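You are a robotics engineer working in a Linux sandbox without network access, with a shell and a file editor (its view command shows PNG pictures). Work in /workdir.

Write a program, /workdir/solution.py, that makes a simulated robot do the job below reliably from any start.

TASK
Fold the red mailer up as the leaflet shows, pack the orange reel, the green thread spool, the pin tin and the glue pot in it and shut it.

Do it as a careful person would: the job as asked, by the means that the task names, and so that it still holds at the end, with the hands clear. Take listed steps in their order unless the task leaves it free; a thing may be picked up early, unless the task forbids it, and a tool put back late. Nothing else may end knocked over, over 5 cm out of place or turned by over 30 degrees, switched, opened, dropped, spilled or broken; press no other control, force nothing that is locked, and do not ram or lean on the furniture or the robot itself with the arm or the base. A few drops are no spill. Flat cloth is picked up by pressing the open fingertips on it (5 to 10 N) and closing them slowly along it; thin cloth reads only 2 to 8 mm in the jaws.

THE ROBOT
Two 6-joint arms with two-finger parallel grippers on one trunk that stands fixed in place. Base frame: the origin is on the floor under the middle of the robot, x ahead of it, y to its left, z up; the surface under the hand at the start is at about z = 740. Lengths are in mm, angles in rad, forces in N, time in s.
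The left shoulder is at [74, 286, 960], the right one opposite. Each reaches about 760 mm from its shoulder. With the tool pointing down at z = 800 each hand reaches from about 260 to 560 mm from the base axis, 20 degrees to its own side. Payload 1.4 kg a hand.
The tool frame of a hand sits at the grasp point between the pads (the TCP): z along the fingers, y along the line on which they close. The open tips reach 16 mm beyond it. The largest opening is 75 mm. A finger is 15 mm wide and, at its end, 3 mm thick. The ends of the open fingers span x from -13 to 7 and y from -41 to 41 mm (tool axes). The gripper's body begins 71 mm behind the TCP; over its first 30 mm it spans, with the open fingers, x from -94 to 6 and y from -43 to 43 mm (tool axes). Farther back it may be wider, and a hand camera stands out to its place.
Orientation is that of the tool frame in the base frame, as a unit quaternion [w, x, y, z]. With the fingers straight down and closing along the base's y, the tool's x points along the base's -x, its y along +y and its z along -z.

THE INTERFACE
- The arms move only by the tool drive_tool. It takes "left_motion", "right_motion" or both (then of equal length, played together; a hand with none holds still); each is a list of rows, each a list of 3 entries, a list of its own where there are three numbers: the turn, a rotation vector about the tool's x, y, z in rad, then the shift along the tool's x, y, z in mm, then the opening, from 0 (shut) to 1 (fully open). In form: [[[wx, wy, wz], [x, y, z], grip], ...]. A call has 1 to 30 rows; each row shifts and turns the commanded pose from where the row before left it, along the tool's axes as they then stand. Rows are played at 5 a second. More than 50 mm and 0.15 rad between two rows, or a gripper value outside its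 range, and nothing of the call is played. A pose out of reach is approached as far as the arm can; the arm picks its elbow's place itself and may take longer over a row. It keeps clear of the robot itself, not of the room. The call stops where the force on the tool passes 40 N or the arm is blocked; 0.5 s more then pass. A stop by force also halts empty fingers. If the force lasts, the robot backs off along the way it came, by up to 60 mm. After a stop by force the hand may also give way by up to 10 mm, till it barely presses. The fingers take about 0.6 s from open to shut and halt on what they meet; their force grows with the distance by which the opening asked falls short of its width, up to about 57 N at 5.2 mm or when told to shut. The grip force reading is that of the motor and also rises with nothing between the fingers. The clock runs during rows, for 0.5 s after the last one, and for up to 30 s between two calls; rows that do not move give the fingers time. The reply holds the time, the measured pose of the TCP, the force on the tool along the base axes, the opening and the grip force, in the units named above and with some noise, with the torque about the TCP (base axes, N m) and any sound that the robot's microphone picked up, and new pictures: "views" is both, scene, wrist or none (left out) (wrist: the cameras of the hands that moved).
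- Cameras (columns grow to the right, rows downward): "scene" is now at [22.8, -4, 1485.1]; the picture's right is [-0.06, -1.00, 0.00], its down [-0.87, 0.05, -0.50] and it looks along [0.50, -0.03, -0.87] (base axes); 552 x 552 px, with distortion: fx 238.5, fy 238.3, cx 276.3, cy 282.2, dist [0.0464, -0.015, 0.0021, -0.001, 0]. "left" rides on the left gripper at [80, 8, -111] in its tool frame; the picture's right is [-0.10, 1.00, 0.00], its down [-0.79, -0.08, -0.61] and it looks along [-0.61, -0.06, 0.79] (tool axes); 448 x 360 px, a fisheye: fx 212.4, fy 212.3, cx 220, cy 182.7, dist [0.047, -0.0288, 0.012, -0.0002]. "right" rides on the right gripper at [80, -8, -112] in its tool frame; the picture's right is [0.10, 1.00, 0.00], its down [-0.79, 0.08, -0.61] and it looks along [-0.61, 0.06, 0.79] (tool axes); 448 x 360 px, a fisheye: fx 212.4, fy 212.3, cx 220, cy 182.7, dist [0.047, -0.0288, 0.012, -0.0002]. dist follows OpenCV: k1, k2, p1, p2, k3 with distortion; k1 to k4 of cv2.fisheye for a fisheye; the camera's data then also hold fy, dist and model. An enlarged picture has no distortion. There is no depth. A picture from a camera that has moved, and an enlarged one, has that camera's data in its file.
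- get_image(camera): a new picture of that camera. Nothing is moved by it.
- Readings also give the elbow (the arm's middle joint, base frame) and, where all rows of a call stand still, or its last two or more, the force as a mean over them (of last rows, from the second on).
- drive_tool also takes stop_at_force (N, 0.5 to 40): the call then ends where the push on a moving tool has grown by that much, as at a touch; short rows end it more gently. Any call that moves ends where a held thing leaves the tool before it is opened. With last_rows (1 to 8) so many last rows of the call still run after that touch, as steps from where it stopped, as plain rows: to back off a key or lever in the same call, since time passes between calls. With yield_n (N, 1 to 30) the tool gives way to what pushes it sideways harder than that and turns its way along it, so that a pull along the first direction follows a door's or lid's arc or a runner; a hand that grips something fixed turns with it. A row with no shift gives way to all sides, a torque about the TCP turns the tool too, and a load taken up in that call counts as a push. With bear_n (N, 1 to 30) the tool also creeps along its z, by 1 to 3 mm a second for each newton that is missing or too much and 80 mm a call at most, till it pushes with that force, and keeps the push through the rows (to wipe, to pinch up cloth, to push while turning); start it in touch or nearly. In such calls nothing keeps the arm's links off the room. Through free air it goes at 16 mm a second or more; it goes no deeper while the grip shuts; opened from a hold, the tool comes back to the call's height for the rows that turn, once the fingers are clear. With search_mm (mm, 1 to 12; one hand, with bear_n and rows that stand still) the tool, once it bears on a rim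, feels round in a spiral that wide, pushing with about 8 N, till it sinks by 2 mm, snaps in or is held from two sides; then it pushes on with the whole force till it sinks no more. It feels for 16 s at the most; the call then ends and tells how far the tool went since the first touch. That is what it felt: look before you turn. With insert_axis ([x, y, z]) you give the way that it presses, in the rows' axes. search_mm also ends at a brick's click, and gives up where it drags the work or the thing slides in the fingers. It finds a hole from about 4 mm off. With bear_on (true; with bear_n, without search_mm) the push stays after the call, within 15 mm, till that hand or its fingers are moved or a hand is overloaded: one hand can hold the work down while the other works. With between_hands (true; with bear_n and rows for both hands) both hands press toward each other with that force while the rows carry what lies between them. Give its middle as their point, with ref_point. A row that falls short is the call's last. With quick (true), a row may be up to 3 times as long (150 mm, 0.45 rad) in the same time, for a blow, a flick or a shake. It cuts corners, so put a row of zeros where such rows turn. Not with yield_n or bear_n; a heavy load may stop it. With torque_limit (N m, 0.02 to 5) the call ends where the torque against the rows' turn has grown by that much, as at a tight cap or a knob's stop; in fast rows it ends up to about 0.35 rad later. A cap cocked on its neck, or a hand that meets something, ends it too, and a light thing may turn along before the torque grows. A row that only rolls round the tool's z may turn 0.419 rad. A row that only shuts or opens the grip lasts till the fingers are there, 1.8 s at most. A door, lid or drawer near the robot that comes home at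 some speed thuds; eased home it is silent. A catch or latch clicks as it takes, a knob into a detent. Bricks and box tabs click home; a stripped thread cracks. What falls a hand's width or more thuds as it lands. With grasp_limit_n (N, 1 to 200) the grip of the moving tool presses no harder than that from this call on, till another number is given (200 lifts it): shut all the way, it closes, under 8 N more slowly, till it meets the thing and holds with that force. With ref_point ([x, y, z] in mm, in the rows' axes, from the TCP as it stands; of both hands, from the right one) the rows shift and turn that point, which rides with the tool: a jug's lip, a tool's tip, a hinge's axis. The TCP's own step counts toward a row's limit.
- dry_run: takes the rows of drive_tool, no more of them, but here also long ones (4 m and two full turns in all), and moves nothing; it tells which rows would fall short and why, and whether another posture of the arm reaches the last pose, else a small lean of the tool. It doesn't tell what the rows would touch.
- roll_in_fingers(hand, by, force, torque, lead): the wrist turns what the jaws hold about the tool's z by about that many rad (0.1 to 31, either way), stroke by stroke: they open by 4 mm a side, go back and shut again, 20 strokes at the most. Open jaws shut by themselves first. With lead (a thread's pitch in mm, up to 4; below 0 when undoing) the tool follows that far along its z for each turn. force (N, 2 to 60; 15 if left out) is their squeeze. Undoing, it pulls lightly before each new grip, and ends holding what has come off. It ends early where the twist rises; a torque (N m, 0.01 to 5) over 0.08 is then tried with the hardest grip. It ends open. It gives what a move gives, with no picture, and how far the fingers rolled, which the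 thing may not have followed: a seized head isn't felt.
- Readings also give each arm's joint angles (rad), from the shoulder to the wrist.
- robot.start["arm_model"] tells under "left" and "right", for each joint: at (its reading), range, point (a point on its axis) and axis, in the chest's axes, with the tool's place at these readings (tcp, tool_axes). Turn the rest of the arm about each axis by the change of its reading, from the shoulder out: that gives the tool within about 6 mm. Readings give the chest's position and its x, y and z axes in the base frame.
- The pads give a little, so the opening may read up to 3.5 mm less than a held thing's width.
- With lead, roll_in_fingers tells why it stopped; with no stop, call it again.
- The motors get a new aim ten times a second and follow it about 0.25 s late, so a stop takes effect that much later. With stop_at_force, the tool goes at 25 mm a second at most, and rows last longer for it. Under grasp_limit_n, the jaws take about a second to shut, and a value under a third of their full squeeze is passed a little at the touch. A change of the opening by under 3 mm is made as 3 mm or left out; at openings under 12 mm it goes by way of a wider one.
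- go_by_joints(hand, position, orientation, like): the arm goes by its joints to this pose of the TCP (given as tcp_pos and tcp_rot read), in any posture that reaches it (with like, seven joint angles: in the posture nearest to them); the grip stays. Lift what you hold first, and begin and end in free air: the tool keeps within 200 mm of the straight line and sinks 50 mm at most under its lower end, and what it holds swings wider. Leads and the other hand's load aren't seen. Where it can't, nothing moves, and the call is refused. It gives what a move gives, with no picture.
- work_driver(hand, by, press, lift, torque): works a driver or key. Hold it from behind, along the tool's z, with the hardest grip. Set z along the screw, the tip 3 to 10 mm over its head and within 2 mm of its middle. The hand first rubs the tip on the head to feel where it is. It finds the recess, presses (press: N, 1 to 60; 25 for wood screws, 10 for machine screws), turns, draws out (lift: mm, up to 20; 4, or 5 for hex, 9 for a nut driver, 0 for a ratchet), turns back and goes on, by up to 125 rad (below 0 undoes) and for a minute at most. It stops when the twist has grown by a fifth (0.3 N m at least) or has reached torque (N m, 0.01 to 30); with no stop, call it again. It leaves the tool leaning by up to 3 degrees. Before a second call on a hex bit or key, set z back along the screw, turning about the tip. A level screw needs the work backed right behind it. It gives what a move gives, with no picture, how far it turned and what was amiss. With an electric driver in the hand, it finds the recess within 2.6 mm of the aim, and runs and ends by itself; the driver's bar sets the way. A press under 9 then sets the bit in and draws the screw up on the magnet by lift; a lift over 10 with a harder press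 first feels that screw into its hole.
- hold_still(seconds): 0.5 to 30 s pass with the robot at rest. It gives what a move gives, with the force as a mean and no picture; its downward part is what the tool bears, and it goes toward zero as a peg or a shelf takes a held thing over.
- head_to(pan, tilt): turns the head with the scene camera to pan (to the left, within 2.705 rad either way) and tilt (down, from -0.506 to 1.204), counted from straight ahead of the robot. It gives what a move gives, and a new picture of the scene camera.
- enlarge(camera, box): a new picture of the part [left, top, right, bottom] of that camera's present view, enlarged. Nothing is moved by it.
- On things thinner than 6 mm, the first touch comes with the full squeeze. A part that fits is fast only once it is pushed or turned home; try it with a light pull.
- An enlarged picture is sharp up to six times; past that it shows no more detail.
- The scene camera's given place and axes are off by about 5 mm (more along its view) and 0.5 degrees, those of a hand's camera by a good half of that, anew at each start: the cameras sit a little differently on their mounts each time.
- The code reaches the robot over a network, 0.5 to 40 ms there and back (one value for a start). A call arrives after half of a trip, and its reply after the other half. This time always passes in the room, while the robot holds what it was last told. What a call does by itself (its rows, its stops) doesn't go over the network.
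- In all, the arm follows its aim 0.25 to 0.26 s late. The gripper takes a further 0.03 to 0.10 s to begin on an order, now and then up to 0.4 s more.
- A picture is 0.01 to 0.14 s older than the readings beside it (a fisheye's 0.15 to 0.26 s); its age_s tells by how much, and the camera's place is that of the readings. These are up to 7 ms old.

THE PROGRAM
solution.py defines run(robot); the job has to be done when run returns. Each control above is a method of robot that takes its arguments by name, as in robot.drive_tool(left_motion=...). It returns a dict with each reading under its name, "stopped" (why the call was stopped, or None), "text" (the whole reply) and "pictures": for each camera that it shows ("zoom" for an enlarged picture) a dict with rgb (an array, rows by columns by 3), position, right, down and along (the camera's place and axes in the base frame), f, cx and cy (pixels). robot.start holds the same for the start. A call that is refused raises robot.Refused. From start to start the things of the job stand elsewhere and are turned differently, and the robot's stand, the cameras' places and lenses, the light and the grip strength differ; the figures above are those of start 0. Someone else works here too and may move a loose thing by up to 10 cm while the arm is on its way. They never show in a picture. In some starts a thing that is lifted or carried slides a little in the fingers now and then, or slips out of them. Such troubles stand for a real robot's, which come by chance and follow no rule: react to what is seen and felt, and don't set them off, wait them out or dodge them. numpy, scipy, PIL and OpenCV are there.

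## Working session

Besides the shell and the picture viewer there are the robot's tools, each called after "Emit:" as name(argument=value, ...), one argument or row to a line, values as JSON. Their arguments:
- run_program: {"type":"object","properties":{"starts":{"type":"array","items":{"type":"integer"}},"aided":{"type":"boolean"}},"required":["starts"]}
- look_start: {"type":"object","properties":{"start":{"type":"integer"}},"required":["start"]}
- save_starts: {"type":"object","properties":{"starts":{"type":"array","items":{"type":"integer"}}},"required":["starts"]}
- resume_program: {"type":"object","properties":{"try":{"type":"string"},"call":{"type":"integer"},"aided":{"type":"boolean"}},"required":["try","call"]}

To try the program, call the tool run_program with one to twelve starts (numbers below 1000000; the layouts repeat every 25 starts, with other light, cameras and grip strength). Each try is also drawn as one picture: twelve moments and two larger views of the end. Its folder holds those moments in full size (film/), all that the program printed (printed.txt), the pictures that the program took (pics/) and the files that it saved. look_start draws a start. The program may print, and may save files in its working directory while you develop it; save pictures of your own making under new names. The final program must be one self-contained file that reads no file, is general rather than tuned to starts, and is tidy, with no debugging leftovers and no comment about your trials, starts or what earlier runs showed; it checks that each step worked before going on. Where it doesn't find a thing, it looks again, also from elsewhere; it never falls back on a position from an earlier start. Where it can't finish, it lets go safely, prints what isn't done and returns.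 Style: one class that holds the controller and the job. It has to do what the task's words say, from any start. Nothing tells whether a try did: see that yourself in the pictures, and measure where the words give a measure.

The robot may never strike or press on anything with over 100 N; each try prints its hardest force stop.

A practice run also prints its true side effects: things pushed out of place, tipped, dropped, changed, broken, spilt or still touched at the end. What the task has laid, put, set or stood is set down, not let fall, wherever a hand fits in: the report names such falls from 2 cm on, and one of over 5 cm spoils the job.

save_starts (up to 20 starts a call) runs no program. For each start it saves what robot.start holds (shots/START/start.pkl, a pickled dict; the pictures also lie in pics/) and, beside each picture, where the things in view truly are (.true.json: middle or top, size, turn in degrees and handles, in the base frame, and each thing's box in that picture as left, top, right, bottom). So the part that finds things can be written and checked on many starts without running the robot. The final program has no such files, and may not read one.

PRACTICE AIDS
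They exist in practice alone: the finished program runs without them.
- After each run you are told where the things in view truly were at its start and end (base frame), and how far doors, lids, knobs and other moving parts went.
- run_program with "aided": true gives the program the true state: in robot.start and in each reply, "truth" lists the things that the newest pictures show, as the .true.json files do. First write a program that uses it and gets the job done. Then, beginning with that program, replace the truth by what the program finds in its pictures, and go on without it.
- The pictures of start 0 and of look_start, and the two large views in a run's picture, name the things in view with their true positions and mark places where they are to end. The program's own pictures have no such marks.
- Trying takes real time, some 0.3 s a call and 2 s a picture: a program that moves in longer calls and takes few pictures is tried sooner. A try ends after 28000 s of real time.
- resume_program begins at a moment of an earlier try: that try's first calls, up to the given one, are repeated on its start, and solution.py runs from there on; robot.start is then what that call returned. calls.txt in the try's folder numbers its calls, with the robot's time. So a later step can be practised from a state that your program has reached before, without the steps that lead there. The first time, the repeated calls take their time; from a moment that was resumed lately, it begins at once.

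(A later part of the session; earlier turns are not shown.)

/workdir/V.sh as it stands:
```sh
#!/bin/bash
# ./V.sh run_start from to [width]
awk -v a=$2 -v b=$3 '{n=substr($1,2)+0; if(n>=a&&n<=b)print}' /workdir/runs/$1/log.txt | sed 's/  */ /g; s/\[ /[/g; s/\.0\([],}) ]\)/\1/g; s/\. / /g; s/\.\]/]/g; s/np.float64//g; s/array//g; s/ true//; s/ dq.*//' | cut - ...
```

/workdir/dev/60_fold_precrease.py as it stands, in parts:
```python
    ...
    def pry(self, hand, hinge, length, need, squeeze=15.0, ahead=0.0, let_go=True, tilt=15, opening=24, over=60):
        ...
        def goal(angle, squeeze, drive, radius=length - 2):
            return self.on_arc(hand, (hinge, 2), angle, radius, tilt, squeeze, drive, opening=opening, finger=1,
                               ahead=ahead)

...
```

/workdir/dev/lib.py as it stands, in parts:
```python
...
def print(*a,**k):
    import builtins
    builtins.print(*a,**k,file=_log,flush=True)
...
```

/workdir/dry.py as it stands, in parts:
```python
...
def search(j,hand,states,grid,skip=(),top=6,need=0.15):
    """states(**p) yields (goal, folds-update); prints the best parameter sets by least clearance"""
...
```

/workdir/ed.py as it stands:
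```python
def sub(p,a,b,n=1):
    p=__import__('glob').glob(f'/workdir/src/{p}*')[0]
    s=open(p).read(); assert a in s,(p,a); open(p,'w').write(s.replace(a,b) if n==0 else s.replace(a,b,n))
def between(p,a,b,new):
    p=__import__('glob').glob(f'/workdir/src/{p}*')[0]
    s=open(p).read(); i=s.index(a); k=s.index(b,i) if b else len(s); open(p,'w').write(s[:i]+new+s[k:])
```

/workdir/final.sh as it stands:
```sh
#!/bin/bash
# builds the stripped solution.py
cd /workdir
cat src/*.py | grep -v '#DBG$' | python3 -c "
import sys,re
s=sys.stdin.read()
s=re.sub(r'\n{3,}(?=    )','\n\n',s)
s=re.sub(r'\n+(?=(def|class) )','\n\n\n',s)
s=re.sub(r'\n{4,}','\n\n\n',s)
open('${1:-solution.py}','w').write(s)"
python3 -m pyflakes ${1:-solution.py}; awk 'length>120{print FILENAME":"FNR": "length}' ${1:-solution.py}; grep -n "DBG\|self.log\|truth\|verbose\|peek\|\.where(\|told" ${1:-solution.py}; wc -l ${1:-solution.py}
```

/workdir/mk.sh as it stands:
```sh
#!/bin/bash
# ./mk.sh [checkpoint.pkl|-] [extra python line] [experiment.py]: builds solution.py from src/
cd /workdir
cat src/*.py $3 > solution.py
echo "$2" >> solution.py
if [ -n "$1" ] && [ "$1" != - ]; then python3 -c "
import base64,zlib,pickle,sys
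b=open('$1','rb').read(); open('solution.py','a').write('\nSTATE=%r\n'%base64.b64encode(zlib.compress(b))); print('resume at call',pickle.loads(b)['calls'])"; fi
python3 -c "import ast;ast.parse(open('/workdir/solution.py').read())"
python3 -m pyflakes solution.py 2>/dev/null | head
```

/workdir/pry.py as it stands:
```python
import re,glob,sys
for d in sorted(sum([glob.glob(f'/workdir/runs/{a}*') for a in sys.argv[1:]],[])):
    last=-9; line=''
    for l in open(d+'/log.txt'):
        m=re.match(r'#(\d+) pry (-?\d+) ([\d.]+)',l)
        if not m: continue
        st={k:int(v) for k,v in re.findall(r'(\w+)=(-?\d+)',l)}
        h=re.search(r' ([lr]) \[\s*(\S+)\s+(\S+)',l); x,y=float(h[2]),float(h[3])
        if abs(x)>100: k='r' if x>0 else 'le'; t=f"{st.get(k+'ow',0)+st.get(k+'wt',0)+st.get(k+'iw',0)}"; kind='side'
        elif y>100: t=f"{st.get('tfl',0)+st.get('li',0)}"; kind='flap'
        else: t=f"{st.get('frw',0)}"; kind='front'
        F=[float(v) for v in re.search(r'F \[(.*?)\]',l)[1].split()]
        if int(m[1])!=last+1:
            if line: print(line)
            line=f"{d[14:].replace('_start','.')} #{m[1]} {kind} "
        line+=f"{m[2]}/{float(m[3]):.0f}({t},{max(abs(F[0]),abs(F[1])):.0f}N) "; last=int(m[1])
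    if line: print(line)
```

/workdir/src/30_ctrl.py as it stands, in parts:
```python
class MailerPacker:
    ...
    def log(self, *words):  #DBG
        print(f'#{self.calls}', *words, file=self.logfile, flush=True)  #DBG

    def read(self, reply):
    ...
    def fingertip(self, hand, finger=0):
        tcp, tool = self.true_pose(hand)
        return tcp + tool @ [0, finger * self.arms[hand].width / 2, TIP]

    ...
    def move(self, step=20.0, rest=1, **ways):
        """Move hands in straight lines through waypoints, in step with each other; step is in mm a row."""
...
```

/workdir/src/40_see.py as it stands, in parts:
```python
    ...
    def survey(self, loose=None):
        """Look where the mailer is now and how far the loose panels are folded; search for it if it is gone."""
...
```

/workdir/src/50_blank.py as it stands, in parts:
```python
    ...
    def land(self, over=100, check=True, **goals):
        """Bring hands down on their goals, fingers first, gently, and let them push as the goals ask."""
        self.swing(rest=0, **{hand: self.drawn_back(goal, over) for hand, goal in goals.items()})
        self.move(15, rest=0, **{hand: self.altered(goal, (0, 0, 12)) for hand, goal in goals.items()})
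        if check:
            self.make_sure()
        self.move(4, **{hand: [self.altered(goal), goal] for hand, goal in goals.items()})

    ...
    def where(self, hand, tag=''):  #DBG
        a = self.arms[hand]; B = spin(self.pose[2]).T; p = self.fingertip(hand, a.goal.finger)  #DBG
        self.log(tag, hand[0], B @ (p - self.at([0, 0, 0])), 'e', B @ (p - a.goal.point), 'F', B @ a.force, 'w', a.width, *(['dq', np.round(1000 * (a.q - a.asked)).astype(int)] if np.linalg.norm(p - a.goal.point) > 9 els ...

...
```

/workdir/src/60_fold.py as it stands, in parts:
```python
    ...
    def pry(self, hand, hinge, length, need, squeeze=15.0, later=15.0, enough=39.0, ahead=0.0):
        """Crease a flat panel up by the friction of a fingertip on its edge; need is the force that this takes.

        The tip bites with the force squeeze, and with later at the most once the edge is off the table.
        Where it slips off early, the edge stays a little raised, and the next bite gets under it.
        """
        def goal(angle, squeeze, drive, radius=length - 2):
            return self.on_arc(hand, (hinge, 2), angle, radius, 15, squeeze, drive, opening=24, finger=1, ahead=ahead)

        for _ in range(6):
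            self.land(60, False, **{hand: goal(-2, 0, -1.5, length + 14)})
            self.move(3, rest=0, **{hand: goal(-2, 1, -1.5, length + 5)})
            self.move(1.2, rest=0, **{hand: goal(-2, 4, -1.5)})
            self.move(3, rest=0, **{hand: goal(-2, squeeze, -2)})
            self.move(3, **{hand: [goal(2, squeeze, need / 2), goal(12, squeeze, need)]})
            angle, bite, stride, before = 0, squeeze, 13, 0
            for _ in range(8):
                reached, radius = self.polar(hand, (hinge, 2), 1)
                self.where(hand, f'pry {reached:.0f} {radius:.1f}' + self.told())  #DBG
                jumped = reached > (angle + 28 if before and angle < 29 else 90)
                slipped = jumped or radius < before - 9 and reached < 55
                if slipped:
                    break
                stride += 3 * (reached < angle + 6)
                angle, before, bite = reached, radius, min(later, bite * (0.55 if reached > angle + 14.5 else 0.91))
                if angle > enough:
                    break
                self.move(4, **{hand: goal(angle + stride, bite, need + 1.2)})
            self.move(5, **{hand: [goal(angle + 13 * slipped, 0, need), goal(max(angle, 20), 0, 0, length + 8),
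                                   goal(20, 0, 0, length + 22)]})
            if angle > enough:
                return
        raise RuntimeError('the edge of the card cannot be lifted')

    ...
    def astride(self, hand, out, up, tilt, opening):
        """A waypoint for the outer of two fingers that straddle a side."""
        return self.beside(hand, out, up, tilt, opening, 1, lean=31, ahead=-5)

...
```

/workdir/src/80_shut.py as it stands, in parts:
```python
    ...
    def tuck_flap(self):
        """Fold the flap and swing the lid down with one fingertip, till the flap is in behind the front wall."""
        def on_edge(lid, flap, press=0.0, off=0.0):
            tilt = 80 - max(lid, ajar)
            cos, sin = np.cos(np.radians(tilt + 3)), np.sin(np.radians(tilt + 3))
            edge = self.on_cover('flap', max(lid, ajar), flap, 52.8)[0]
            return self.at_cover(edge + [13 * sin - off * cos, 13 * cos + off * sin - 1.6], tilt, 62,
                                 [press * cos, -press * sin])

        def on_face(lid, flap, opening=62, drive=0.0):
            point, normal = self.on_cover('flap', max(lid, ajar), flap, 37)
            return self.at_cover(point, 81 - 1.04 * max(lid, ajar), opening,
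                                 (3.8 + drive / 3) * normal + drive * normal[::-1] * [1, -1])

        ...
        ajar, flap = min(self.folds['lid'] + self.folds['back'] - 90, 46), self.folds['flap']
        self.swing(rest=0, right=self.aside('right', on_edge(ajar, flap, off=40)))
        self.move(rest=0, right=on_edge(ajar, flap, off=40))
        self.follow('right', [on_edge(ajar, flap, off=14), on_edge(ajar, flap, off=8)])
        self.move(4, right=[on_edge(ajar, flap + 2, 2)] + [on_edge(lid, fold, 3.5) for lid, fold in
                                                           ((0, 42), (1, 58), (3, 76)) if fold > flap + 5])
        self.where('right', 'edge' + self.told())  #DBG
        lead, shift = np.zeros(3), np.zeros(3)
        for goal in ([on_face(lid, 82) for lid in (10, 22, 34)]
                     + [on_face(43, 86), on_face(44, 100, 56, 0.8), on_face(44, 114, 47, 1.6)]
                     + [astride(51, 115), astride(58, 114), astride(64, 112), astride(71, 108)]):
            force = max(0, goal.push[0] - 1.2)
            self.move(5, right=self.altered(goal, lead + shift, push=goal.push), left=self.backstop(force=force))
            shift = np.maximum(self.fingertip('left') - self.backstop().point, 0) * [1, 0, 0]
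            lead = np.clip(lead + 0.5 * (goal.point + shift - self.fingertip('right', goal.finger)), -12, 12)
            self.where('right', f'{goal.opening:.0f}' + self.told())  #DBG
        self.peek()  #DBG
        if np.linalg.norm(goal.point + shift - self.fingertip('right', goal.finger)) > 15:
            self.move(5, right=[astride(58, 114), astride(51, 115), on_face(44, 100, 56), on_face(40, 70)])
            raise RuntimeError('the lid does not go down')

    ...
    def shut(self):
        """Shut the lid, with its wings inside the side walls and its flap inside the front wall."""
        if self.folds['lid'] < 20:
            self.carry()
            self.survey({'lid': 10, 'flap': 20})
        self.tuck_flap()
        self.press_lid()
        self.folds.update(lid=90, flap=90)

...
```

```bash
cd /workdir && for r in runs/097_* runs/092_start22[36]; do python3 - $r <<'EOF'
import sys,re,numpy as np
L=open(sys.argv[1]+'/log.txt').read().split('\n')
i=[k for k,l in enumerate(L) if '== spool' in l]
out=[]
for l in L[i[0]:]:
    m=re.match(r'#\d+ (edge|\d\d)\|',l)
    if m:
        g=lambda k:int((re.search(' '+k+r'=(-?\d+)',l) or [0,'0'])[1])
        p,e=[np.array(s.split(),float) for s in re.search(r' r \[(.*?)\] e \[(.*?)\]',l).groups()]
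        li,fl=np.radians([g('li')+g('bw')-90,g('tfl')]); c=np.array([56.5-109.4*np.sin(li),60.8+109.4*np.cos(li)]); d=np.array([-np.sin(li+fl),np.cos(li+fl)]); n=np.array([-d[1],d[0]])
        out.append(f"{g('li'):2d}/{g('tfl'):3d} s{(p[1:]-c)@d:2.0f} n{e[1:]@n:3.0f} t{e[1:]@d:3.0f}|")
    if len(out)==8: break
print(sys.argv[1][-3:],' '.join(out))
EOF
done
```

```text
228  4/ 78 s44 n  3 t  4| 10/ 88 s43 n  3 t  7| 16/ 89 s44 n  1 t  3| 27/ 88 s43 n -2 t -1| 36/ 92 s42 n -3 t -4| 40/ 98 s42 n -2 t -3| 40/110 s40 n -2 t -5| 51/110 s35 n -1 t -4|
229  4/ 70 s41 n -6 t  2|  9/ 86 s42 n  0 t  3| 18/ 89 s41 n -0 t  1| 30/ 90 s39 n -1 t -0| 40/ 90 s40 n -0 t -1| 42/101 s39 n -2 t -1| 40/116 s40 n -1 t -3| 46/118 s39 n  1 t -7|
231  5/ 46 s45 n-21 t  9|  8/ 85 s39 n -0 t -1| 18/ 87 s41 n  0 t -2| 29/ 85 s41 n -2 t -4| 39/ 88 s41 n -1 t -5| 42/ 99 s39 n -1 t -4| 39/115 s41 n  0 t -7| 46/118 s40 n  4 t -9|
232  3/ 59 s43 n-16 t  2|  7/ 85 s41 n -1 t -2| 17/ 90 s42 n  0 t -2| 28/ 90 s42 n -1 t -5| 38/ 94 s39 n  0 t -7| 42/ 98 s39 n -1 t -4| 41/113 s38 n  1 t -7| 47/116 s37 n  3 t-10|
233  0/ 74 s45 n -6 t -3|  8/ 93 s40 n  4 t -0| 18/ 94 s39 n  6 t -1| 30/ 88 s39 n  4 t -2| 40/ 90 s37 n  4 t -4| 43/100 s38 n  3 t -0| 40/114 s40 n  3 t -2| 48/118 s38 n  6 t -3|
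235  5/ 82 s39 n  5 t  1|  9/ 87 s39 n  1 t  1| 17/ 91 s39 n  1 t -3| 30/ 87 s38 n  0 t -4| 41/ 86 s36 n -1 t -5| 46/ 92 s35 n -1 t  1| 45/106 s33 n -0 t -1| 51/109 s33 n -1 t -2|
236  4/ 54 s46 n-17 t  6|  8/ 84 s42 n -1 t  1| 18/ 87 s42 n -1 t -0| 28/ 87 s43 n -3 t -4| 37/ 90 s42 n -2 t -7| 40/100 s42 n -2 t -5| 40/114 s40 n -0 t -8| 48/118 s39 n  4 t -7|
237  2/ 86 s44 n  6 t  1|  7/ 94 s44 n  5 t  2| 15/ 94 s44 n  4 t -1| 23/ 93 s50 n  2 t -4| 31/ 96 s54 n  2 t -6| 29/103 s55 n -3 t-12| 25/114 s45 n -2 t-33| 29/115 s37 n  1 t-55|
238  4/ 63 s40 n-13 t  1|  8/ 88 s40 n  1 t -0| 19/ 88 s40 n  2 t -0| 30/ 86 s39 n  0 t -3| 39/ 89 s39 n -0 t -5| 42/102 s37 n  0 t -5| 38/116 s42 n  1 t -8| 46/119 s42 n  4 t -7|
239  3/ 67 s42 n -9 t  1|  8/ 87 s41 n  0 t  1| 17/ 89 s43 n  0 t -1| 28/ 89 s42 n -0 t -4| 39/ 90 s39 n -0 t -6| 43/ 99 s39 n -0 t -2| 41/113 s40 n  1 t -4| 49/116 s36 n  3 t -6|
240  4/ 78 s41 n  2 t  3|  9/ 86 s42 n  1 t  4| 18/ 88 s42 n -0 t  1| 29/ 87 s41 n -3 t -2| 39/ 92 s40 n -2 t -3| 40/104 s40 n -3 t -4| 38/118 s43 n -1 t -6| 47/120 s39 n  1 t -8|
243  4/ 62 s46 n-13 t  5|  9/ 86 s42 n  0 t  3| 17/ 90 s41 n -1 t  0| 29/ 89 s40 n -2 t -1| 38/ 92 s40 n -2 t -4| 43/ 97 s38 n -3 t -2| 42/113 s38 n -2 t -3| 48/115 s37 n  1 t -7|
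223  2/ 67 s46 n-10 t  2|  8/ 88 s43 n  1 t  2| 14/ 92 s45 n -0 t -2| 26/ 90 s43 n -3 t -6| 37/ 93 s42 n -1 t -6| 40/100 s42 n -2 t -6| 40/115 s39 n  0 t -9| 48/118 s37 n  5 t-10|
226  0/ 82 s45 n  3 t -1|  7/ 91 s43 n  3 t  1| 14/ 94 s44 n  2 t -1| 25/ 93 s42 n  0 t -7| 37/ 96 s41 n  3 t -6| 42/100 s41 n  3 t -2| 42/111 s40 n  1 t -1| 48/115 s38 n  2 t -3|
```

```bash
cd /workdir && cat > /tmp/e.py <<'EOF'
exec(open('/workdir/ed.py').read())
sub('80',"""        for goal in ([on_face(lid, 82) for lid in (10, 22, 34)]
                     + [on_face(43, 86), on_face(44, 100, 56, 0.8), on_face(44, 114, 47, 1.6)]
                     + [astride(51, 115), astride(58, 114), astride(64, 112), astride(71, 108)]):
""","""        dragging = [on_face(lid, 82) for lid in (10, 22, 34)]
        for goal in dragging + [on_face(43, 86), on_face(44, 100, 56, 0.8), on_face(44, 114, 47, 1.6),
                                astride(51, 115), astride(58, 114), astride(64, 112), astride(71, 108)]:
""")
sub('80',"""        dragging = [on_face(lid, 82) for lid in (10, 22, 34)]
        for goal in dragging + [on_face(43, 86), on_face(44, 100, 56, 0.8), on_face(44, 114, 47, 1.6),
                                astride(51, 115), astride(58, 114), astride(64, 112), astride(71, 108)]:
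""","""        for number, goal in enumerate([on_face(10, 82), on_face(22, 82), on_face(34, 82), on_face(43, 86),
                                       on_face(44, 100, 56, 0.8), on_face(44, 114, 47, 1.6),
                                       astride(51, 115), astride(58, 114), astride(64, 112), astride(71, 108)]):
""")
sub('80',"""self.fingertip('right', goal.finger)), -12, 12)
""","""self.fingertip('right', goal.finger)), -12, 12)
            if number < 3:
                lead -= min(lead @ goal.push, 0) * goal.push / (goal.push @ goal.push)
""")
sub('80','''"""Fold the flap and swing the lid down with one fingertip, till the flap is in behind the front wall."""''',
'''"""Fold the flap and swing the lid down with one fingertip, till the flap is in behind the front wall.

        At first the tip drags the lid by friction, so its push on the flap must not ease.
        """''')
sub('80',"""            self.survey({'lid': 10, 'flap': 20})
""","""            self.survey({'lid': 10, 'flap': 20})
            self.folds['flap'] = min(self.folds['flap'], 33)
""")
sub('60',"""            if angle > enough:
                return
        raise""","""            if angle > enough:
                return
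            squeeze, later = 1.06 * squeeze, 1.06 * later
        raise""")
sub('60',"and the next bite gets under it.","and the next, harder bite gets under it.")
EOF
python3 /tmp/e.py; ./mk.sh runs/097_start237/ck_spool.pkl "ONCE=1"
cat > lidt.py <<'EOF'
import sys,re,numpy as np,glob
for d in sorted(sum([glob.glob(f'/workdir/runs/{a}*') for a in sys.argv[1:]],[])):
  out=[]
  for l in open(d+'/log.txt'):
    m=re.match(r'#\d+ (edge|\d\d)\|',l)
    if m and ' e [' in l:
        g=lambda k:int((re.search(' '+k+r'=(-?\d+)',l) or [0,'0'])[1])
        p,e=[np.array(s.split(),float) for s in re.search(r' r \[(.*?)\] e \[(.*?)\]',l).groups()]
        li,fl=np.radians([g('li')+g('bw')-90,g('tfl')]); c=np.array([56.5-109.4*np.sin(li),60.8+109.4*np.cos(li)]); dd=np.array([-np.sin(li+fl),np.cos(li+fl)]); n=np.array([-dd[1],dd[0]])
        out.append(f"{g('li'):2d}/{g('tfl'):3d} s{(p[1:]-c)@dd:2.0f} n{e[1:]@n:3.0f} t{e[1:]@dd:3.0f}|")
  print(d[-3:],' '.join(out[:11]))
EOF
```

```text
resume at call 709
```

Emit:
resume_program(
  try="097_start237",
  call=709,
  aided=true,
)

```text
start 237: the program ran to its end; ended at 1319 s after 34 calls; force stops 0; side effects: none; picture: runs/098_start237/film.png
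truly, at the start (base frame, mm): red mailer middle [373.0, -74.0, 741.0], turned 115.0 degrees; orange reel middle [407.0, 182.0, 748.0], turned -148.0 degrees; red mailer inside top [369.0, -76.0, 743.0], turned 115.0 degrees; green thread spool middle [369.0, 300.0, 753.0], turned -48.0 degrees; pin tin middle [464.0, -344.0, 748.0], turned -51.0 degrees; glue pot middle [314.0, -416.0, 753.0], turned 65.0 degrees; red mailer right wall top middle [307.0, 67.0, 741.0], turned to 0.0 degrees (shut 90.0, open 0.0); red mailer right inner wall middle [293.0, 96.0, 741.0], turned to 0.0 degrees (shut 90.0, open 0.0); red mailer right outer wall middle [321.0, 37.0, 741.0], turned to -0.0 degrees (shut 90.0, open 0.0); red mailer right front ear middle [401.0, 66.0, 741.0], turned to -0.0 degrees (shut 90.0, open 0.0); red mailer right back ear middle [247.0, -6.0, 741.0], turned to 0.0 degrees (shut 90.0, open 0.0); red mailer back wall middle [295.0, -111.0, 741.0], turned to -0.0 degrees (shut 90.0, open 0.0); red mailer lid middle [218.0, -147.0, 741.0], turned to -0.0 degrees (shut 90.0, open 0.0); red mailer left back ear middle [345.0, -214.0, 741.0], turned to 0.0 degrees (shut 90.0, open 0.0); red mailer left lid wing middle [262.0, -241.0, 741.0], turned to 0.0 degrees (shut 90.0, open 0.0); red mailer front wall middle [450.0, -38.0, 741.0], turned to 0.0 degrees (shut 90.0, open 0.0)
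truly, at the end (base frame, mm): red mailer middle [415.0, 1.0, 741.0], turned -86.0 degrees; orange reel middle [445.0, -42.0, 751.0], turned -109.0 degrees; red mailer inside top [419.0, 1.0, 743.0], turned -86.0 degrees; green thread spool middle [397.0, 22.0, 756.0], turned -61.0 degrees; pin tin middle [388.0, -43.0, 751.0], turned -93.0 degrees; glue pot middle [441.0, 48.0, 756.0], turned 124.0 degrees
truly, parts that move: red mailer right wall top turns from 90 (shut) to 0 (open) degrees: 0 at the start, -0.1 to 98.8 on the way, 89 at the end; red mailer right inner wall turns from 90 (shut) to 0 (open) degrees: 0 at the start, -0.1 to 108.7 on the way, 90.3 at the end; red mailer right outer wall turns from 90 (shut) to 0 (open) degrees: -0 at the start, -0 to 90.4 on the way, 89.5 at the end; red mailer right front ear turns from 90 (shut) to 0 (open) degrees: -0 at the start, -35.3 to 165.4 on the way, 89.5 at the end; red mailer right back ear turns from 90 (shut) to 0 (open) degrees: 0 at the start, -71.9 to 166 on the way, 89.5 at the end; red mailer back wall turns from 90 (shut) to 0 (open) degrees: -0 at the start, -0.1 to 161.2 on the way, 91.3 at the end; red mailer lid turns from 90 (shut) to 0 (open) degrees: -0 at the start, -9 to 91.1 on the way, 91.1 at the end; red mailer left back ear turns from 90 (shut) to 0 (open) degrees: 0 at the start, -71.9 to 160.2 on the way, 89.5 at the end
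The mailer is folded, packed and shut.
```

```bash
cd /workdir && python3 lidt.py 098; tail -8 runs/098*/log.txt | cut -c1-220; ./mk.sh runs/097_start239/ck_flap.pkl "LAST='walls'; ONCE=1"
```

```text
237  6/ 78 s34 n  7 t  0| 10/ 81 s33 n -1 t -2| 20/ 82 s34 n -2 t -4| 34/ 84 s32 n -1 t -4| 46/ 81 s29 n -1 t -1| 50/ 92 s30 n -2 t  6| 42/116 s40 n -1 t  4| 45/120 s39 n  1 t -3| 52/124 s40 n  7 t -5| 57/119 s43 n  7 t -7| 68/113 s40 n  8 t -5|
#731 43| true [423.0, 4.0] -88.0 t0 tfl=119 bw=91 li=57 frw=90 lebe=90 leliw=91 rliw=92 leiw=89 lewt=90 leow=90 r [  1.9 -40.   76.2] e [-2.5  7.8  6.6] F [-0.3 -0.5  4.8] w 44.2 dq [ -3 -35 -24   5 -34 -10]
#732 44| true [422.0, 3.0] -88.0 t0 tfl=113 bw=91 li=68 frw=90 lebe=90 leliw=91 rliw=92 leiw=89 lewt=90 leow=90 r [  1.5 -46.1  60.3] e [-1.9  7.5  5.4] F [-0.7 -1.4  4. ] w 44.2 dq [  1 -28 -24   6 -25  -8]
#733  | true [422.0, 3.0] -88.0 t0 tfl=113 bw=91 li=68 frw=90 lebe=90 leliw=91 rliw=92 leiw=89 lewt=90 leow=90
#734 | true [415.0, 1.0] -86.0 t0 tfl=103 bw=91 frw=89 li=70 lebe=90 leliw=91 rliw=92 leiw=89 lefre=90 lewt=90 r [-13.3 -27.6  89. ] e [-1.3 -2.1 -2.1] F [ 0.6 -0.  -2. ] w 64.2
#735 | true [415.0, 1.0] -86.0 t0 frw=89 tfl=88 bw=91 li=91 lebe=90 rfre=90 lefre=90 leliw=91 rliw=92 leiw=89 r [ -8.9 -34.7  56.9] e [ 3.1 -3.8 -7.4] F [-0.5  0.4  9.9] w 64.5
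#740 survey [414.5   1.1 -85.5] {'lid': 104} 0 0 0.041 | true [415.0, 1.0] -86.0 t0 
#742 survey [417.1   0.8 -85.6] {'lid': 85, 'flap': 85} 0 0 0.03 | true [415.0, 1.0] -86.0 t0 rwt=89 rbe=90 row=90 riw=90 rliw=92 rfre=90 li=91 bw=91 tfl=88 frw=89
#743 == shut | true [415.0, 1.0] -86.0 t0 
resume at call 164
```

Emit:
resume_program(
  try="097_start239",
  call=164,
  aided=true,
)

```text
start 239: the program ran to its end; ended at 388 s after 71 calls; force stops 0; side effects: none; picture: runs/099_start239/film.png
truly, at the start (base frame, mm): red mailer middle [386.0, -66.0, 741.0], turned -84.0 degrees; orange reel middle [506.0, 219.0, 748.0], turned -11.0 degrees; red mailer inside top [390.0, -66.0, 743.0], turned -84.0 degrees; green thread spool middle [349.0, 288.0, 753.0], turned -95.0 degrees; pin tin middle [556.0, -287.0, 748.0], turned -102.0 degrees; glue pot middle [337.0, -383.0, 753.0], turned -166.0 degrees; red mailer right front ear middle [314.0, -189.0, 741.0], turned to -0.0 degrees (shut 90.0, open 0.0); red mailer left front ear middle [289.0, 39.0, 741.0], turned to -0.0 degrees (shut 90.0, open 0.0); red mailer left outer wall middle [373.0, 56.0, 741.0], turned to -0.0 degrees (shut 90.0, open 0.0); red mailer left wall top middle [369.0, 89.0, 741.0], turned to 0.0 degrees (shut 90.0, open 0.0); red mailer right wall top middle [402.0, -221.0, 741.0], turned to 0.0 degrees (shut 90.0, open 0.0); red mailer left inner wall middle [366.0, 121.0, 741.0], turned to 0.0 degrees (shut 90.0, open 0.0); red mailer right outer wall middle [399.0, -188.0, 741.0], turned to -0.0 degrees (shut 90.0, open 0.0); red mailer right inner wall middle [406.0, -253.0, 741.0], turned to 0.0 degrees (shut 90.0, open 0.0); red mailer left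 back ear middle [458.0, 57.0, 741.0], turned to 0.0 degrees (shut 90.0, open 0.0); red mailer front wall middle [301.0, -75.0, 741.0], turned to 0.0 degrees (shut 90.0, open 0.0)
truly, at the end (base frame, mm): red mailer middle [398.0, 29.0, 741.0], turned -177.0 degrees; orange reel middle [514.0, 360.0, 748.0], turned 4.0 degrees; red mailer inside top [398.0, 25.0, 743.0], turned -177.0 degrees; green thread spool middle [408.0, 346.0, 753.0], turned -96.0 degrees; pin tin middle [512.0, -412.0, 748.0], turned -88.0 degrees; glue pot middle [408.0, -400.0, 753.0], turned -106.0 degrees; red mailer tuck flap middle [411.0, -221.0, 751.0], turned to 20.5 degrees (shut 90.0, open 0.0); red mailer right lid wing middle [304.0, -148.0, 742.0], turned to 0.1 degrees (shut 90.0, open 0.0); red mailer lid middle [407.0, -142.0, 742.0], turned to -0.0 degrees (shut 90.0, open 0.0)
truly, parts that move: red mailer right front ear turns from 90 (shut) to 0 (open) degrees: -0 at the start, -0 to -0 on the way, 0 at the end; red mailer left front ear turns from 90 (shut) to 0 (open) degrees: -0 at the start, -0 to -0 on the way, 0 at the end; red mailer left outer wall turns from 90 (shut) to 0 (open) degrees: -0 at the start, -0 to 0.6 on the way, 0.2 at the end; red mailer left wall top turns from 90 (shut) to 0 (open) degrees: 0 at the start, 0 to 0.1 on the way, 0.1 at the end; red mailer right wall top turns from 90 (shut) to 0 (open) degrees: 0 at the start, 0 to 0 on the way, -0 at the end; red mailer left inner wall turns from 90 (shut) to 0 (open) degrees: 0 at the start, 0 to 0 on the way, 0 at the end; red mailer right outer wall turns from 90 (shut) to 0 (open) degrees: -0 at the start, -0 to -0 on the way, 0 at the end; red mailer right inner wall turns from 90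 (shut) to 0 (open) degrees: 0 at the start, 0 to 0 on the way, 0 at the end
Setback: the edge of the card cannot be lifted
Not done: raising the front and back walls, turning in the right ears, turning in the left ears, rolling the right side, rolling the left side, folding the right wing, folding the left wing, packing the pin tin, packing the orange reel, packing the glue pot, packing the green thread spool, shutting the lid
```

```bash
cd /workdir && python3 pry.py 099; ./V.sh 099_start239 0 2000 120 | grep -v crush | tail -22
```

```text
099.239 #177 front 15/54(14,14N) 94/50(0,2N) 
099.239 #186 front 14/54(13,15N) 110/55(0,0N) 
099.239 #195 front 13/54(12,16N) 112/60(0,0N) 
099.239 #204 front 14/53(13,17N) 115/60(0,0N) 
099.239 #213 front 15/53(14,17N) 103/54(0,1N) 
099.239 #222 front 124/66(2,2N) 
#165 survey [399 29 -176.9] {} 0 0 0.011 | [399, 29] -177 t0 tfl=21
#168 survey [398.9 29 -176.9] {} 0 0 0.013 | [399, 29] -177 t0 
#177 pry 15 54.3| [399, 29] -177 t0 frw=14 l [24.2 -109 15.7] e [-0.8 2.8 2 ] F [1.3 -14.2 -6.3] w 25.0
#178 pry 94 50.3| [399, 29] -177 t0 l [11.2 -52.6 52.2] e [-13.8 53.9 23.9] F [-2.5 1.7 -3.7] w 24
#186 pry 14 53.7| [399, 29] -177 t0 frw=13 l [21.8 -108.5 15.3] e [-3.2 3.3 1.5] F [1.5 -15 -5.8] w 25.0
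#187 pry 110 55.0| [399, 29] -177 t0 l [10.9 -37.9 53.8] e [-14.1 68.8 25.8] F [-0 -0.3 -3 ] w 24
#195 pry 13 53.9| [399, 29] -177 t0 frw=12 l [24.2 -108.9 14.5] e [-0.8 2.8 0.8] F [1.3 -16 -5.5] w 25.3
#196 pry 112 59.8| [399, 29] -177 t0 l [12.3 -34.5 57.6] e [-12.7 72.6 30.4] F [-0.3 -0.3 -2.7] w 24
#204 pry 14 53.4| [399, 29] -177 t0 frw=13 l [25.2 -108.4 14.8] e [0.2 3.4 1.1] F [1.8 -17 -5.3] w 25.3
#205 pry 115 60.4| [399, 29] -177 t0 l [11.2 -31.4 56.9] e [-13.8 75.4 29.3] F [-0.5 -0.2 -2.9] w 24
#213 pry 15 53.2| [399, 29] -177 t0 frw=14 l [25.5 -107.8 16 ] e [0.5 4 2.3] F [1.5 -16.9 -4.7] w 25.3
#214 pry 103 53.7| [399, 29] -177 t0 l [10.4 -44.3 54.3] e [-14.6 62 25.6] F [-0.7 1.4 -3.9] w 24
#222 pry 124 66.1| [399, 29] -177 t0 frw=2 l [8.8 -19.6 56.9] e [-16.2 92.2 43.1] F [-1.5 0.6 -3.2] w 24
#223 == SETBACK the edge of the card cannot be lifted
#224 == | [399, 29] -177 t0 frw=2
#234 choose 3 [37925, 54574, 65497, 74145] | [398, 29] -177 t0 tfl=20
#235 survey [398 28.7 -176.9] {'back': 1, 'front': 3, ('front ear', 1): 2, ('front ear', -1): 0, ('back ear', 1): 3, ('b
#235 == failed | [398, 29] -177 t0 tfl=20
```

```bash
cd /workdir && cat > /tmp/e.py <<'EOF'
exec(open('/workdir/ed.py').read())
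sub('60',"""            squeeze, later = 1.06 * squeeze, 1.06 * later
""","")
sub('60',"and the next, harder bite gets under it.","and the next bite gets under it.")
EOF
python3 /tmp/e.py; cp src/60_fold.py /tmp/60_good.py; cat > /tmp/e.py <<'EOF'
exec(open('/workdir/ed.py').read())
sub('60',"        for _ in range(6):\n            self.land(60, False, **{hand: goal(-2","        for first, squeeze, pace in ((24, 15, 4), (24, 15, 4), (26, 15, 7), (26, 15, 7), (24, 12.5, 4), (12, 12.5, 3), (12, 15, 3)):\n            self.land(60, False, **{hand: goal(-2")
sub('60',"self.move(3, **{hand: [goal(2, squeeze, need / 2), goal(12, squeeze, need)]})","self.move(pace, **{hand: [goal(2, squeeze, need / 2), goal(12, squeeze, need), goal(first, squeeze, need + 1)]})")
EOF
python3 /tmp/e.py; ./mk.sh runs/097_start239/ck_flap.pkl "LAST='walls'; ONCE=1"
```

```text
resume at call 164
```

Emit:
resume_program(
  try="097_start239",
  call=164,
  aided=true,
)

```text
start 239: the program ran to its end; ended at 392 s after 74 calls; force stops 0; side effects: none; picture: runs/100_start239/film.png
truly, at the start (base frame, mm): red mailer middle [386.0, -66.0, 741.0], turned -84.0 degrees; orange reel middle [506.0, 219.0, 748.0], turned -11.0 degrees; red mailer inside top [390.0, -66.0, 743.0], turned -84.0 degrees; green thread spool middle [349.0, 288.0, 753.0], turned -95.0 degrees; pin tin middle [556.0, -287.0, 748.0], turned -102.0 degrees; glue pot middle [337.0, -383.0, 753.0], turned -166.0 degrees; red mailer right front ear middle [314.0, -189.0, 741.0], turned to -0.0 degrees (shut 90.0, open 0.0); red mailer left front ear middle [289.0, 39.0, 741.0], turned to -0.0 degrees (shut 90.0, open 0.0); red mailer left outer wall middle [373.0, 56.0, 741.0], turned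 to -0.0 degrees (shut 90.0, open 0.0); red mailer left wall top middle [369.0, 89.0, 741.0], turned to 0.0 degrees (shut 90.0, open 0.0); red mailer right wall top middle [402.0, -221.0, 741.0], turned to 0.0 degrees (shut 90.0, open 0.0); red mailer left inner wall middle [366.0, 121.0, 741.0], turned to 0.0 degrees (shut 90.0, open 0.0); red mailer right outer wall middle [399.0, -188.0, 741.0], turned to -0.0 degrees (shut 90.0, open 0.0); red mailer right inner wall middle [406.0, -253.0, 741.0], turned to 0.0 degrees (shut 90.0, open 0.0); red mailer left back ear middle [458.0, 57.0, 741.0], turned to 0.0 degrees (shut 90.0, open 0.0); red mailer front wall middle [301.0, -75.0, 741.0], turned to 0.0 degrees (shut 90.0, open 0.0)
truly, at the end (base frame, mm): red mailer middle [398.0, 29.0, 741.0], turned -177.0 degrees; orange reel middle [514.0, 360.0, 748.0], turned 4.0 degrees; red mailer inside top [398.0, 25.0, 743.0], turned -177.0 degrees; green thread spool middle [408.0, 346.0, 753.0], turned -96.0 degrees; pin tin middle [512.0, -412.0, 748.0], turned -88.0 degrees; glue pot middle [408.0, -400.0, 753.0], turned -106.0 degrees; red mailer tuck flap middle [411.0, -220.0, 751.0], turned to 20.5 degrees (shut 90.0, open 0.0); red mailer right lid wing middle [303.0, -148.0, 742.0], turned to 0.1 degrees (shut 90.0, open 0.0); red mailer lid middle [407.0, -141.0, 742.0], turned to -0.0 degrees (shut 90.0, open 0.0)
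truly, parts that move: red mailer right front ear turns from 90 (shut) to 0 (open) degrees: -0 at the start, -0 to -0 on the way, 0 at the end; red mailer left front ear turns from 90 (shut) to 0 (open) degrees: -0 at the start, -0 to -0 on the way, 0 at the end; red mailer left outer wall turns from 90 (shut) to 0 (open) degrees: -0 at the start, -0 to 0.3 on the way, 0.1 at the end; red mailer left wall top turns from 90 (shut) to 0 (open) degrees: 0 at the start, 0 to 0 on the way, 0 at the end; red mailer right wall top turns from 90 (shut) to 0 (open) degrees: 0 at the start, 0 to 0 on the way, -0 at the end; red mailer left inner wall turns from 90 (shut) to 0 (open) degrees: 0 at the start, 0 to 0 on the way, 0 at the end; red mailer right outer wall turns from 90 (shut) to 0 (open) degrees: -0 at the start, -0 to -0 on the way, 0 at the end; red mailer right inner wall turns from 90 (shut) to 0 (open) degrees: 0 at the start, 0 to 0 on the way, 0 at the end
Setback: the edge of the card cannot be lifted
Not done: raising the front and back walls, turning in the right ears, turning in the left ears, rolling the right side, rolling the left side, folding the right wing, folding the left wing, packing the pin tin, packing the orange reel, packing the glue pot, packing the green thread spool, shutting the lid
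```

```bash
cd /workdir && python3 pry.py 100; ./V.sh 100_start239 0 2000 120 | grep -v crush | tail -22
```

```text
100.239 #177 front 110/57(0,0N) 
100.239 #185 front 109/57(0,2N) 
100.239 #193 front 109/58(0,1N) 
100.239 #201 front 107/58(0,2N) 
100.239 #209 front 98/48(0,0N) 
100.239 #217 front 95/46(0,0N) 
100.239 #225 front 106/54(0,0N) 
#165 survey [399 28.9 -176.8] {} 0 0 0.012 | [399, 29] -177 t0 tfl=21
#168 survey [398.9 29 -176.9] {} 0 0 0.013 | [399, 29] -177 t0 
#177 pry 110 57.0| [399, 30] -177 t0 l [11.5 -36.9 55.5] e [-13.5 71.2 30.5] F [-0.5 0.4 -2.2] w 24
#185 pry 109 56.6| [399, 30] -177 t0 l [12.4 -38 55.5] e [-12.6 70.2 30.5] F [2 0.2 -3.4] w 24
#193 pry 109 58.2| [399, 30] -177 t0 l [11.2 -38 57.2] e [-13.8 69.3 30.4] F [-0.8 -0.5 -2.5] w 24
#201 pry 107 57.7| [399, 30] -177 t0 l [9.1 -39.3 57.1] e [-15.9 68 30.3] F [-1.9 0.4 -1.4] w 24
#209 pry 98 48.1| [399, 30] -177 t0 l [6.3 -49.8 49.6] e [-18.7 58.3 24.7] F [0.5 -0.5 -4 ] w 24
#217 pry 95 46.5| [399, 30] -177 t0 l [9.6 -52.7 48.3] e [-15.4 59.1 34.6] F [-0.4 0.3 -2.3] w 24
#225 pry 106 53.5| [399, 30] -177 t0 l [5.9 -41.9 53.5] e [-19.1 69.9 39.7] F [-0.4 -0.5 -2.2] w 24
#226 == SETBACK the edge of the card cannot be lifted
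#227 == | [399, 30] -177 t0 
#237 choose 3 [37879, 54458, 65457, 74104] | [398, 29] -177 t0 tfl=20
#238 survey [397.6 28.8 -176.9] {'back': 1, 'front': 2, ('front ear', 1): 2, ('front ear', -1): -1, ('back ear', 1): 3, 
#238 == failed | [398, 29] -177 t0 tfl=20
```

```bash
cd /workdir && cp /tmp/60_good.py src/60_fold.py; cat > /tmp/e.py <<'EOF'
exec(open('/workdir/ed.py').read())
sub('60',"(hinge, 2), angle, radius, 15, squeeze","(hinge, 2), angle, radius, tilt, squeeze")
between('60',"        for _ in range(6):\n            self.land(60, False, **{hand: goal(-2","            angle, bite, stride","""        for press, tilt in ((3.5, 15), (3.5, 15), (5, 15), (3.5, 8), (3.5, 8), (3.5, 22), (3.5, 22)):
            self.land(60, False, **{hand: goal(-2, 0, -press, length + 14)})
            self.where(hand, 'landed')  #DBG
            self.move(3, rest=0, **{hand: goal(-2, 0.7 * press, -press, length + 5)})
            self.where(hand, 'near')  #DBG
            self.move(1.2, rest=0, **{hand: goal(-2, 3 + 0.7 * press, -press)})
            self.where(hand, 'touch')  #DBG
            self.move(3, rest=0, **{hand: goal(-2, squeeze, -press - 0.5)})
            self.where(hand, 'bite')  #DBG
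            self.move(3, **{hand: [goal(2, squeeze, need / 2), goal(12, squeeze, need)]})
""")
sub('60',"((3.5, 15), (3.5, 15)","((1.5, 15), (3.5, 15), (3.5, 15)")
EOF
python3 /tmp/e.py; ./mk.sh runs/097_start239/ck_flap.pkl "LAST='walls'; ONCE=1"
```

```text
resume at call 164
```

Emit:
resume_program(
  try="097_start239",
  call=164,
  aided=true,
)

```text
start 239: the program ran to its end; ended at 407 s after 77 calls; force stops 0; side effects: none; picture: runs/101_start239/film.png
truly, at the start (base frame, mm): red mailer middle [386.0, -66.0, 741.0], turned -84.0 degrees; orange reel middle [506.0, 219.0, 748.0], turned -11.0 degrees; red mailer inside top [390.0, -66.0, 743.0], turned -84.0 degrees; green thread spool middle [349.0, 288.0, 753.0], turned -95.0 degrees; pin tin middle [556.0, -287.0, 748.0], turned -102.0 degrees; glue pot middle [337.0, -383.0, 753.0], turned -166.0 degrees; red mailer right front ear middle [314.0, -189.0, 741.0], turned to -0.0 degrees (shut 90.0, open 0.0); red mailer left front ear middle [289.0, 39.0, 741.0], turned to -0.0 degrees (shut 90.0, open 0.0); red mailer left outer wall middle [373.0, 56.0, 741.0], turned to -0.0 degrees (shut 90.0, open 0.0); red mailer left wall top middle [369.0, 89.0, 741.0], turned to 0.0 degrees (shut 90.0, open 0.0); red mailer right wall top middle [402.0, -221.0, 741.0], turned to 0.0 degrees (shut 90.0, open 0.0); red mailer left inner wall middle [366.0, 121.0, 741.0], turned to 0.0 degrees (shut 90.0, open 0.0); red mailer right outer wall middle [399.0, -188.0, 741.0], turned to -0.0 degrees (shut 90.0, open 0.0); red mailer right inner wall middle [406.0, -253.0, 741.0], turned to 0.0 degrees (shut 90.0, open 0.0); red mailer left back ear middle [458.0, 57.0, 741.0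], turned to 0.0 degrees (shut 90.0, open 0.0); red mailer front wall middle [301.0, -75.0, 741.0], turned to 0.0 degrees (shut 90.0, open 0.0)
truly, at the end (base frame, mm): red mailer middle [402.0, 24.0, 741.0], turned -173.0 degrees; orange reel middle [514.0, 360.0, 748.0], turned 4.0 degrees; red mailer inside top [403.0, 20.0, 743.0], turned -173.0 degrees; green thread spool middle [408.0, 346.0, 753.0], turned -96.0 degrees; pin tin middle [512.0, -412.0, 748.0], turned -88.0 degrees; glue pot middle [408.0, -400.0, 753.0], turned -106.0 degrees
truly, parts that move: red mailer right front ear turns from 90 (shut) to 0 (open) degrees: -0 at the start, -29.8 to -0 on the way, -13.2 at the end; red mailer left front ear turns from 90 (shut) to 0 (open) degrees: -0 at the start, -29.8 to -0 on the way, -13.1 at the end; red mailer left outer wall turns from 90 (shut) to 0 (open) degrees: -0 at the start, -0 to 0.4 on the way, 0.1 at the end; red mailer left wall top turns from 90 (shut) to 0 (open) degrees: 0 at the start, 0 to 0 on the way, 0 at the end; red mailer right wall top turns from 90 (shut) to 0 (open) degrees: 0 at the start, -0.1 to 0 on the way, -0.1 at the end; red mailer left inner wall turns from 90 (shut) to 0 (open) degrees: 0 at the start, 0 to 0 on the way, 0 at the end; red mailer right outer wall turns from 90 (shut) to 0 (open) degrees: -0 at the start, -0 to 0.7 on the way, 0 at the end; red mailer right inner wall turns from 90 (shut) to 0 (open) degrees: 0 at the start, -0.1 to 0 on the way, -0.1 at the end
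```

```bash
cd /workdir && python3 pry.py 101; ./V.sh 101_start239 0 2000 120 | grep -v crush | head -52
```

```text
101.239 #177 front 14/54(14,14N) 107/54(0,2N) 
101.239 #186 front 14/54(14,14N) 105/55(0,0N) 
101.239 #195 front 15/54(15,14N) 82/49(8,1N) 
101.239 #204 front 25/51(29,14N) 51/52(53,7N) 
#165 survey [399 28.9 -176.8] {} 0 0 0.012 | [399, 29] -177 t0 tfl=21
#168 survey [398.9 29 -176.9] {} 0 0 0.013 | [399, 29] -177 t0 
#173 landed l [24.3 -132 0.4] e [-0.7 -3 0.9] F [-1 -2.4 6.6] w 24.0
#174 near l [24.3 -128.6 0.5] e [-0.7 -8.6 0.7] F [6 -5.7 5.8] w 24.0
#175 touch l [25.1 -114.7 0.8] e [0.1 -1.8 0.8] F [4.6 -5.5 1.7] w 24.3
#176 bite l [24.8 -110.8 1.5] e [-0.2 2.2 1.5] F [7.9 -15.8 2.6] w 25.0
#177 pry 14 54.3| [399, 29] -177 t0 frw=14 l [24.7 -109.2 15.3] e [-0.3 2.6 1.5] F [0.6 -13.6 -5.6] w 25.0
#178 pry 107 53.7| [399, 29] -177 t0 l [11.8 -40.9 53.4] e [-13.2 65.8 25.6] F [-1.9 1.1 -3.4] w 24
#182 landed l [26.1 -133.2 0.1] e [1.1 -4.2 0.6] F [-2.6 -0.4 8.6] w 24.0
#183 near l [25.6 -129.3 0.1] e [0.6 -9.4 0.3] F [6.2 -6.2 7.4] w 24.3
#184 touch l [27.2 -114.1 0.2] e [2.2 -1.1 0.1] F [6.8 -7.3 3.2] w 24.3
#185 bite l [25.9 -110.9 1.3] e [0.9 2.1 1.3] F [5.4 -14.3 2.7] w 25.0
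#186 pry 14 54.2| [399, 29] -177 t0 frw=14 l [26.1 -109.2 14.9] e [1.1 2.6 1.2] F [1.4 -14.5 -6 ] w 25.0
#187 pry 105 55.4| [399, 29] -177 t0 l [12.1 -41.7 55.4] e [-12.9 65.2 28 ] F [-0.3 0.1 -2.7] w 24
#191 landed l [24.2 -134.2 0.5] e [-0.8 -5.2 1 ] F [-4.4 -1.2 9 ] w 24.0
#192 near l [24.8 -129.3 -0.1] e [-0.2 -9.3 0.2] F [5.7 -6.7 5.6] w 24.3
#193 touch l [25.3 -114 0.5] e [0.3 -1 0.5] F [3.9 -7.2 3 ] w 24.3
#194 bite l [25.7 -111.4 1 ] e [0.7 1.6 0.9] F [6.9 -16 3.2] w 25.0
#195 pry 15 54.5| [399, 29] -177 t0 frw=15 l [25 -109.1 16.3] e [0 2.7 2.5] F [1.2 -14.2 -5.6] w 25.0
#196 pry 82 49.1| [399, 29] -177 t0 frw=8 l [15.3 -63.7 50.6] e [-9.7 42.6 21.9] F [0.2 -0.9 -1.9] w 24
#200 landed l [23.7 -134.5 -0.3] e [-1.3 -5.5 0.3] F [-1.9 -1.3 9 ] w 24.0
#201 near l [24 -131.7 0.3] e [-1 -11.8 0.5] F [2.4 -8.5 8.6] w 24.3
#202 touch l [23.5 -112.5 0.2] e [-1.5 0.5 0.1] F [4.9 -7.7 5.4] w 24.3
#203 bite l [23.2 -109.9 0.7] e [-1.8 3.1 0.6] F [5.8 -14.5 5 ] w 25.0
#204 pry 25 50.9| [399, 29] -177 t0 frw=29 l [22.8 -102.7 23.2] e [-2.2 9 9.5] F [1.3 -13.7 -3 ] w 25
#205 pry 51 51.5| [399, 29] -177 t0 frw=53 l [23 -88.8 42.1] e [-2 12.4 5.5] F [1.9 -7.3 -3.6] w 24.3
#209 pressed l [27.1 -23.1 26.5] e [2.1 -7.2 2.9] F [5.7 -6.1 15.3] w 0.0
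#210 | [399, 30] -177 t0 frw=143 rfre=-17 lefre=-17
#217 alone l [23.8 -16.7 21.5] e [-1.2 -2.2 0.8] F [-1.5 0.5 10.1] w 0.0
#218 survey [402.4 21.1 -176.9] {('front ear', 1): -31, ('front ear', -1): -32} 0 0 0.013 | [402, 21] -177 t0 frw=147 rf
#229 | [403, 25] -175 t0 bw=141 frw=88 tfl=18 rbe=-9 lebe=-9
#240 choose 0 [26311, 1753, 974, -2369] | [402, 24] -173 t0 
#241 survey [402.7 24 -173.5] {'back': 95, 'front': 73, ('front ear', 1): -13, ('front ear', -1): -15, ('back ear', 1): 
#241 == walls | [402, 24] -173 t0 
```

```bash
cd /workdir && cp /tmp/60_good.py src/60_fold.py; cat > /tmp/e.py <<'EOF'
exec(open('/workdir/ed.py').read())
between('60',"        for _ in range(6):\n            self.land(60, False, **{hand: goal(-2","            self.move(3, **{hand: [goal(2, squeeze","""        for press in (1.5, 4, 5, 6, 3.5, 5):
            self.land(60, False, **{hand: goal(-2, 0, -press, length + 14)})
            self.move(3, rest=0, **{hand: goal(-2, 0.7 * press, -press, length + 5)})
            self.move(1.2, rest=0, **{hand: goal(-2, 3 + 0.7 * press, -press)})
            self.move(3, rest=0, **{hand: goal(-2, squeeze, -press - 0.5)})
""")
sub('60',"Where it slips off early, the edge stays a little raised, and the next bite gets under it.","Where it slips off early, the next bite presses harder on the table, to get lower on the edge or under it.")
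EOF
python3 /tmp/e.py; ./final.sh 2>&1 | grep -v "pyflakes\|turning_point"; python3 names.py solution.py | grep -v "unused local"; grep -n "def pry" -A36 solution.py; grep -n "open(\|pickle\|json\|import" solution.py; cp solution.py final_v1.py
```

```text
1744 solution.py
unused globals {'FLAP_ROOT', 'THUMB_CUT', 'run', 'EAR_ROOT', 'WING_ROOT'}
['MailerPacker']
unused methods {'run', '__init__'} unknown attrs set() unread attrs set()
not in init set()
1022:    def pry(self, hand, hinge, length, need, squeeze=15.0, later=15.0, enough=39.0, ahead=0.0):
1023-        """Crease a flat panel up by the friction of a fingertip on its edge; need is the force that this takes.
1024-
1025-        The tip bites with the force squeeze, and with later at the most once the edge is off the table.
1026-        Where it slips off early, the next bite presses harder on the table, to get lower on the edge or under it.
1027-        """
1028-        def goal(angle, squeeze, drive, radius=length - 2):
1029-            return self.on_arc(hand, (hinge, 2), angle, radius, 15, squeeze, drive, opening=24, finger=1, ahead=ahead)
1030-
1031-        for press in (1.5, 4, 5, 6, 3.5, 5):
1032-            self.land(60, False, **{hand: goal(-2, 0, -press, length + 14)})
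1033-            self.move(3, rest=0, **{hand: goal(-2, 0.7 * press, -press, length + 5)})
1034-            self.move(1.2, rest=0, **{hand: goal(-2, 3 + 0.7 * press, -press)})
1035-            self.move(3, rest=0, **{hand: goal(-2, squeeze, -press - 0.5)})
1036-            self.move(3, **{hand: [goal(2, squeeze, need / 2), goal(12, squeeze, need)]})
1037-            angle, bite, stride, before = 0, squeeze, 13, 0
1038-            for _ in range(8):
1039-                reached, radius = self.polar(hand, (hinge, 2), 1)
1040-                jumped = reached > (angle + 28 if before and angle < 29 else 90)
1041-                slipped = jumped or radius < before - 9 and reached < 55
1042-                if slipped:
1043-                    break
1044-                stride += 3 * (reached < angle + 6)
1045-                angle, before, bite = reached, radius, min(later, bite * (0.55 if reached > angle + 14.5 else 0.91))
1046-                if angle > enough:
1047-                    break
1048-                self.move(4, **{hand: goal(angle + stride, bite, need + 1.2)})
1049-            self.move(5, **{hand: [goal(angle + 13 * slipped, 0, need), goal(max(angle, 20), 0, 0, length + 8),
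1050-                                   goal(20, 0, 0, length + 22)]})
1051-            if angle > enough:
1052-                return
1053-        raise RuntimeError('the edge of the card cannot be lifted')
1054-
1055-    def crush(self, hand, presses, radius, tilt, ahead=0.0):
1056-        """Press a wall that leans inward further down, harder and harder, till it is folded as far as it needs."""
1057-        for press in presses:
1058-            goal = self.on_arc(hand, WALL_HINGE, 173, radius, tilt, ahead=ahead)
6:import re
7:from functools import partial
8:from itertools import takewhile
9:from operator import itemgetter
10:from types import SimpleNamespace
12:import cv2
13:import numpy as np
14:from scipy.optimize import least_squares
15:from scipy.spatial.transform import Rotation
```

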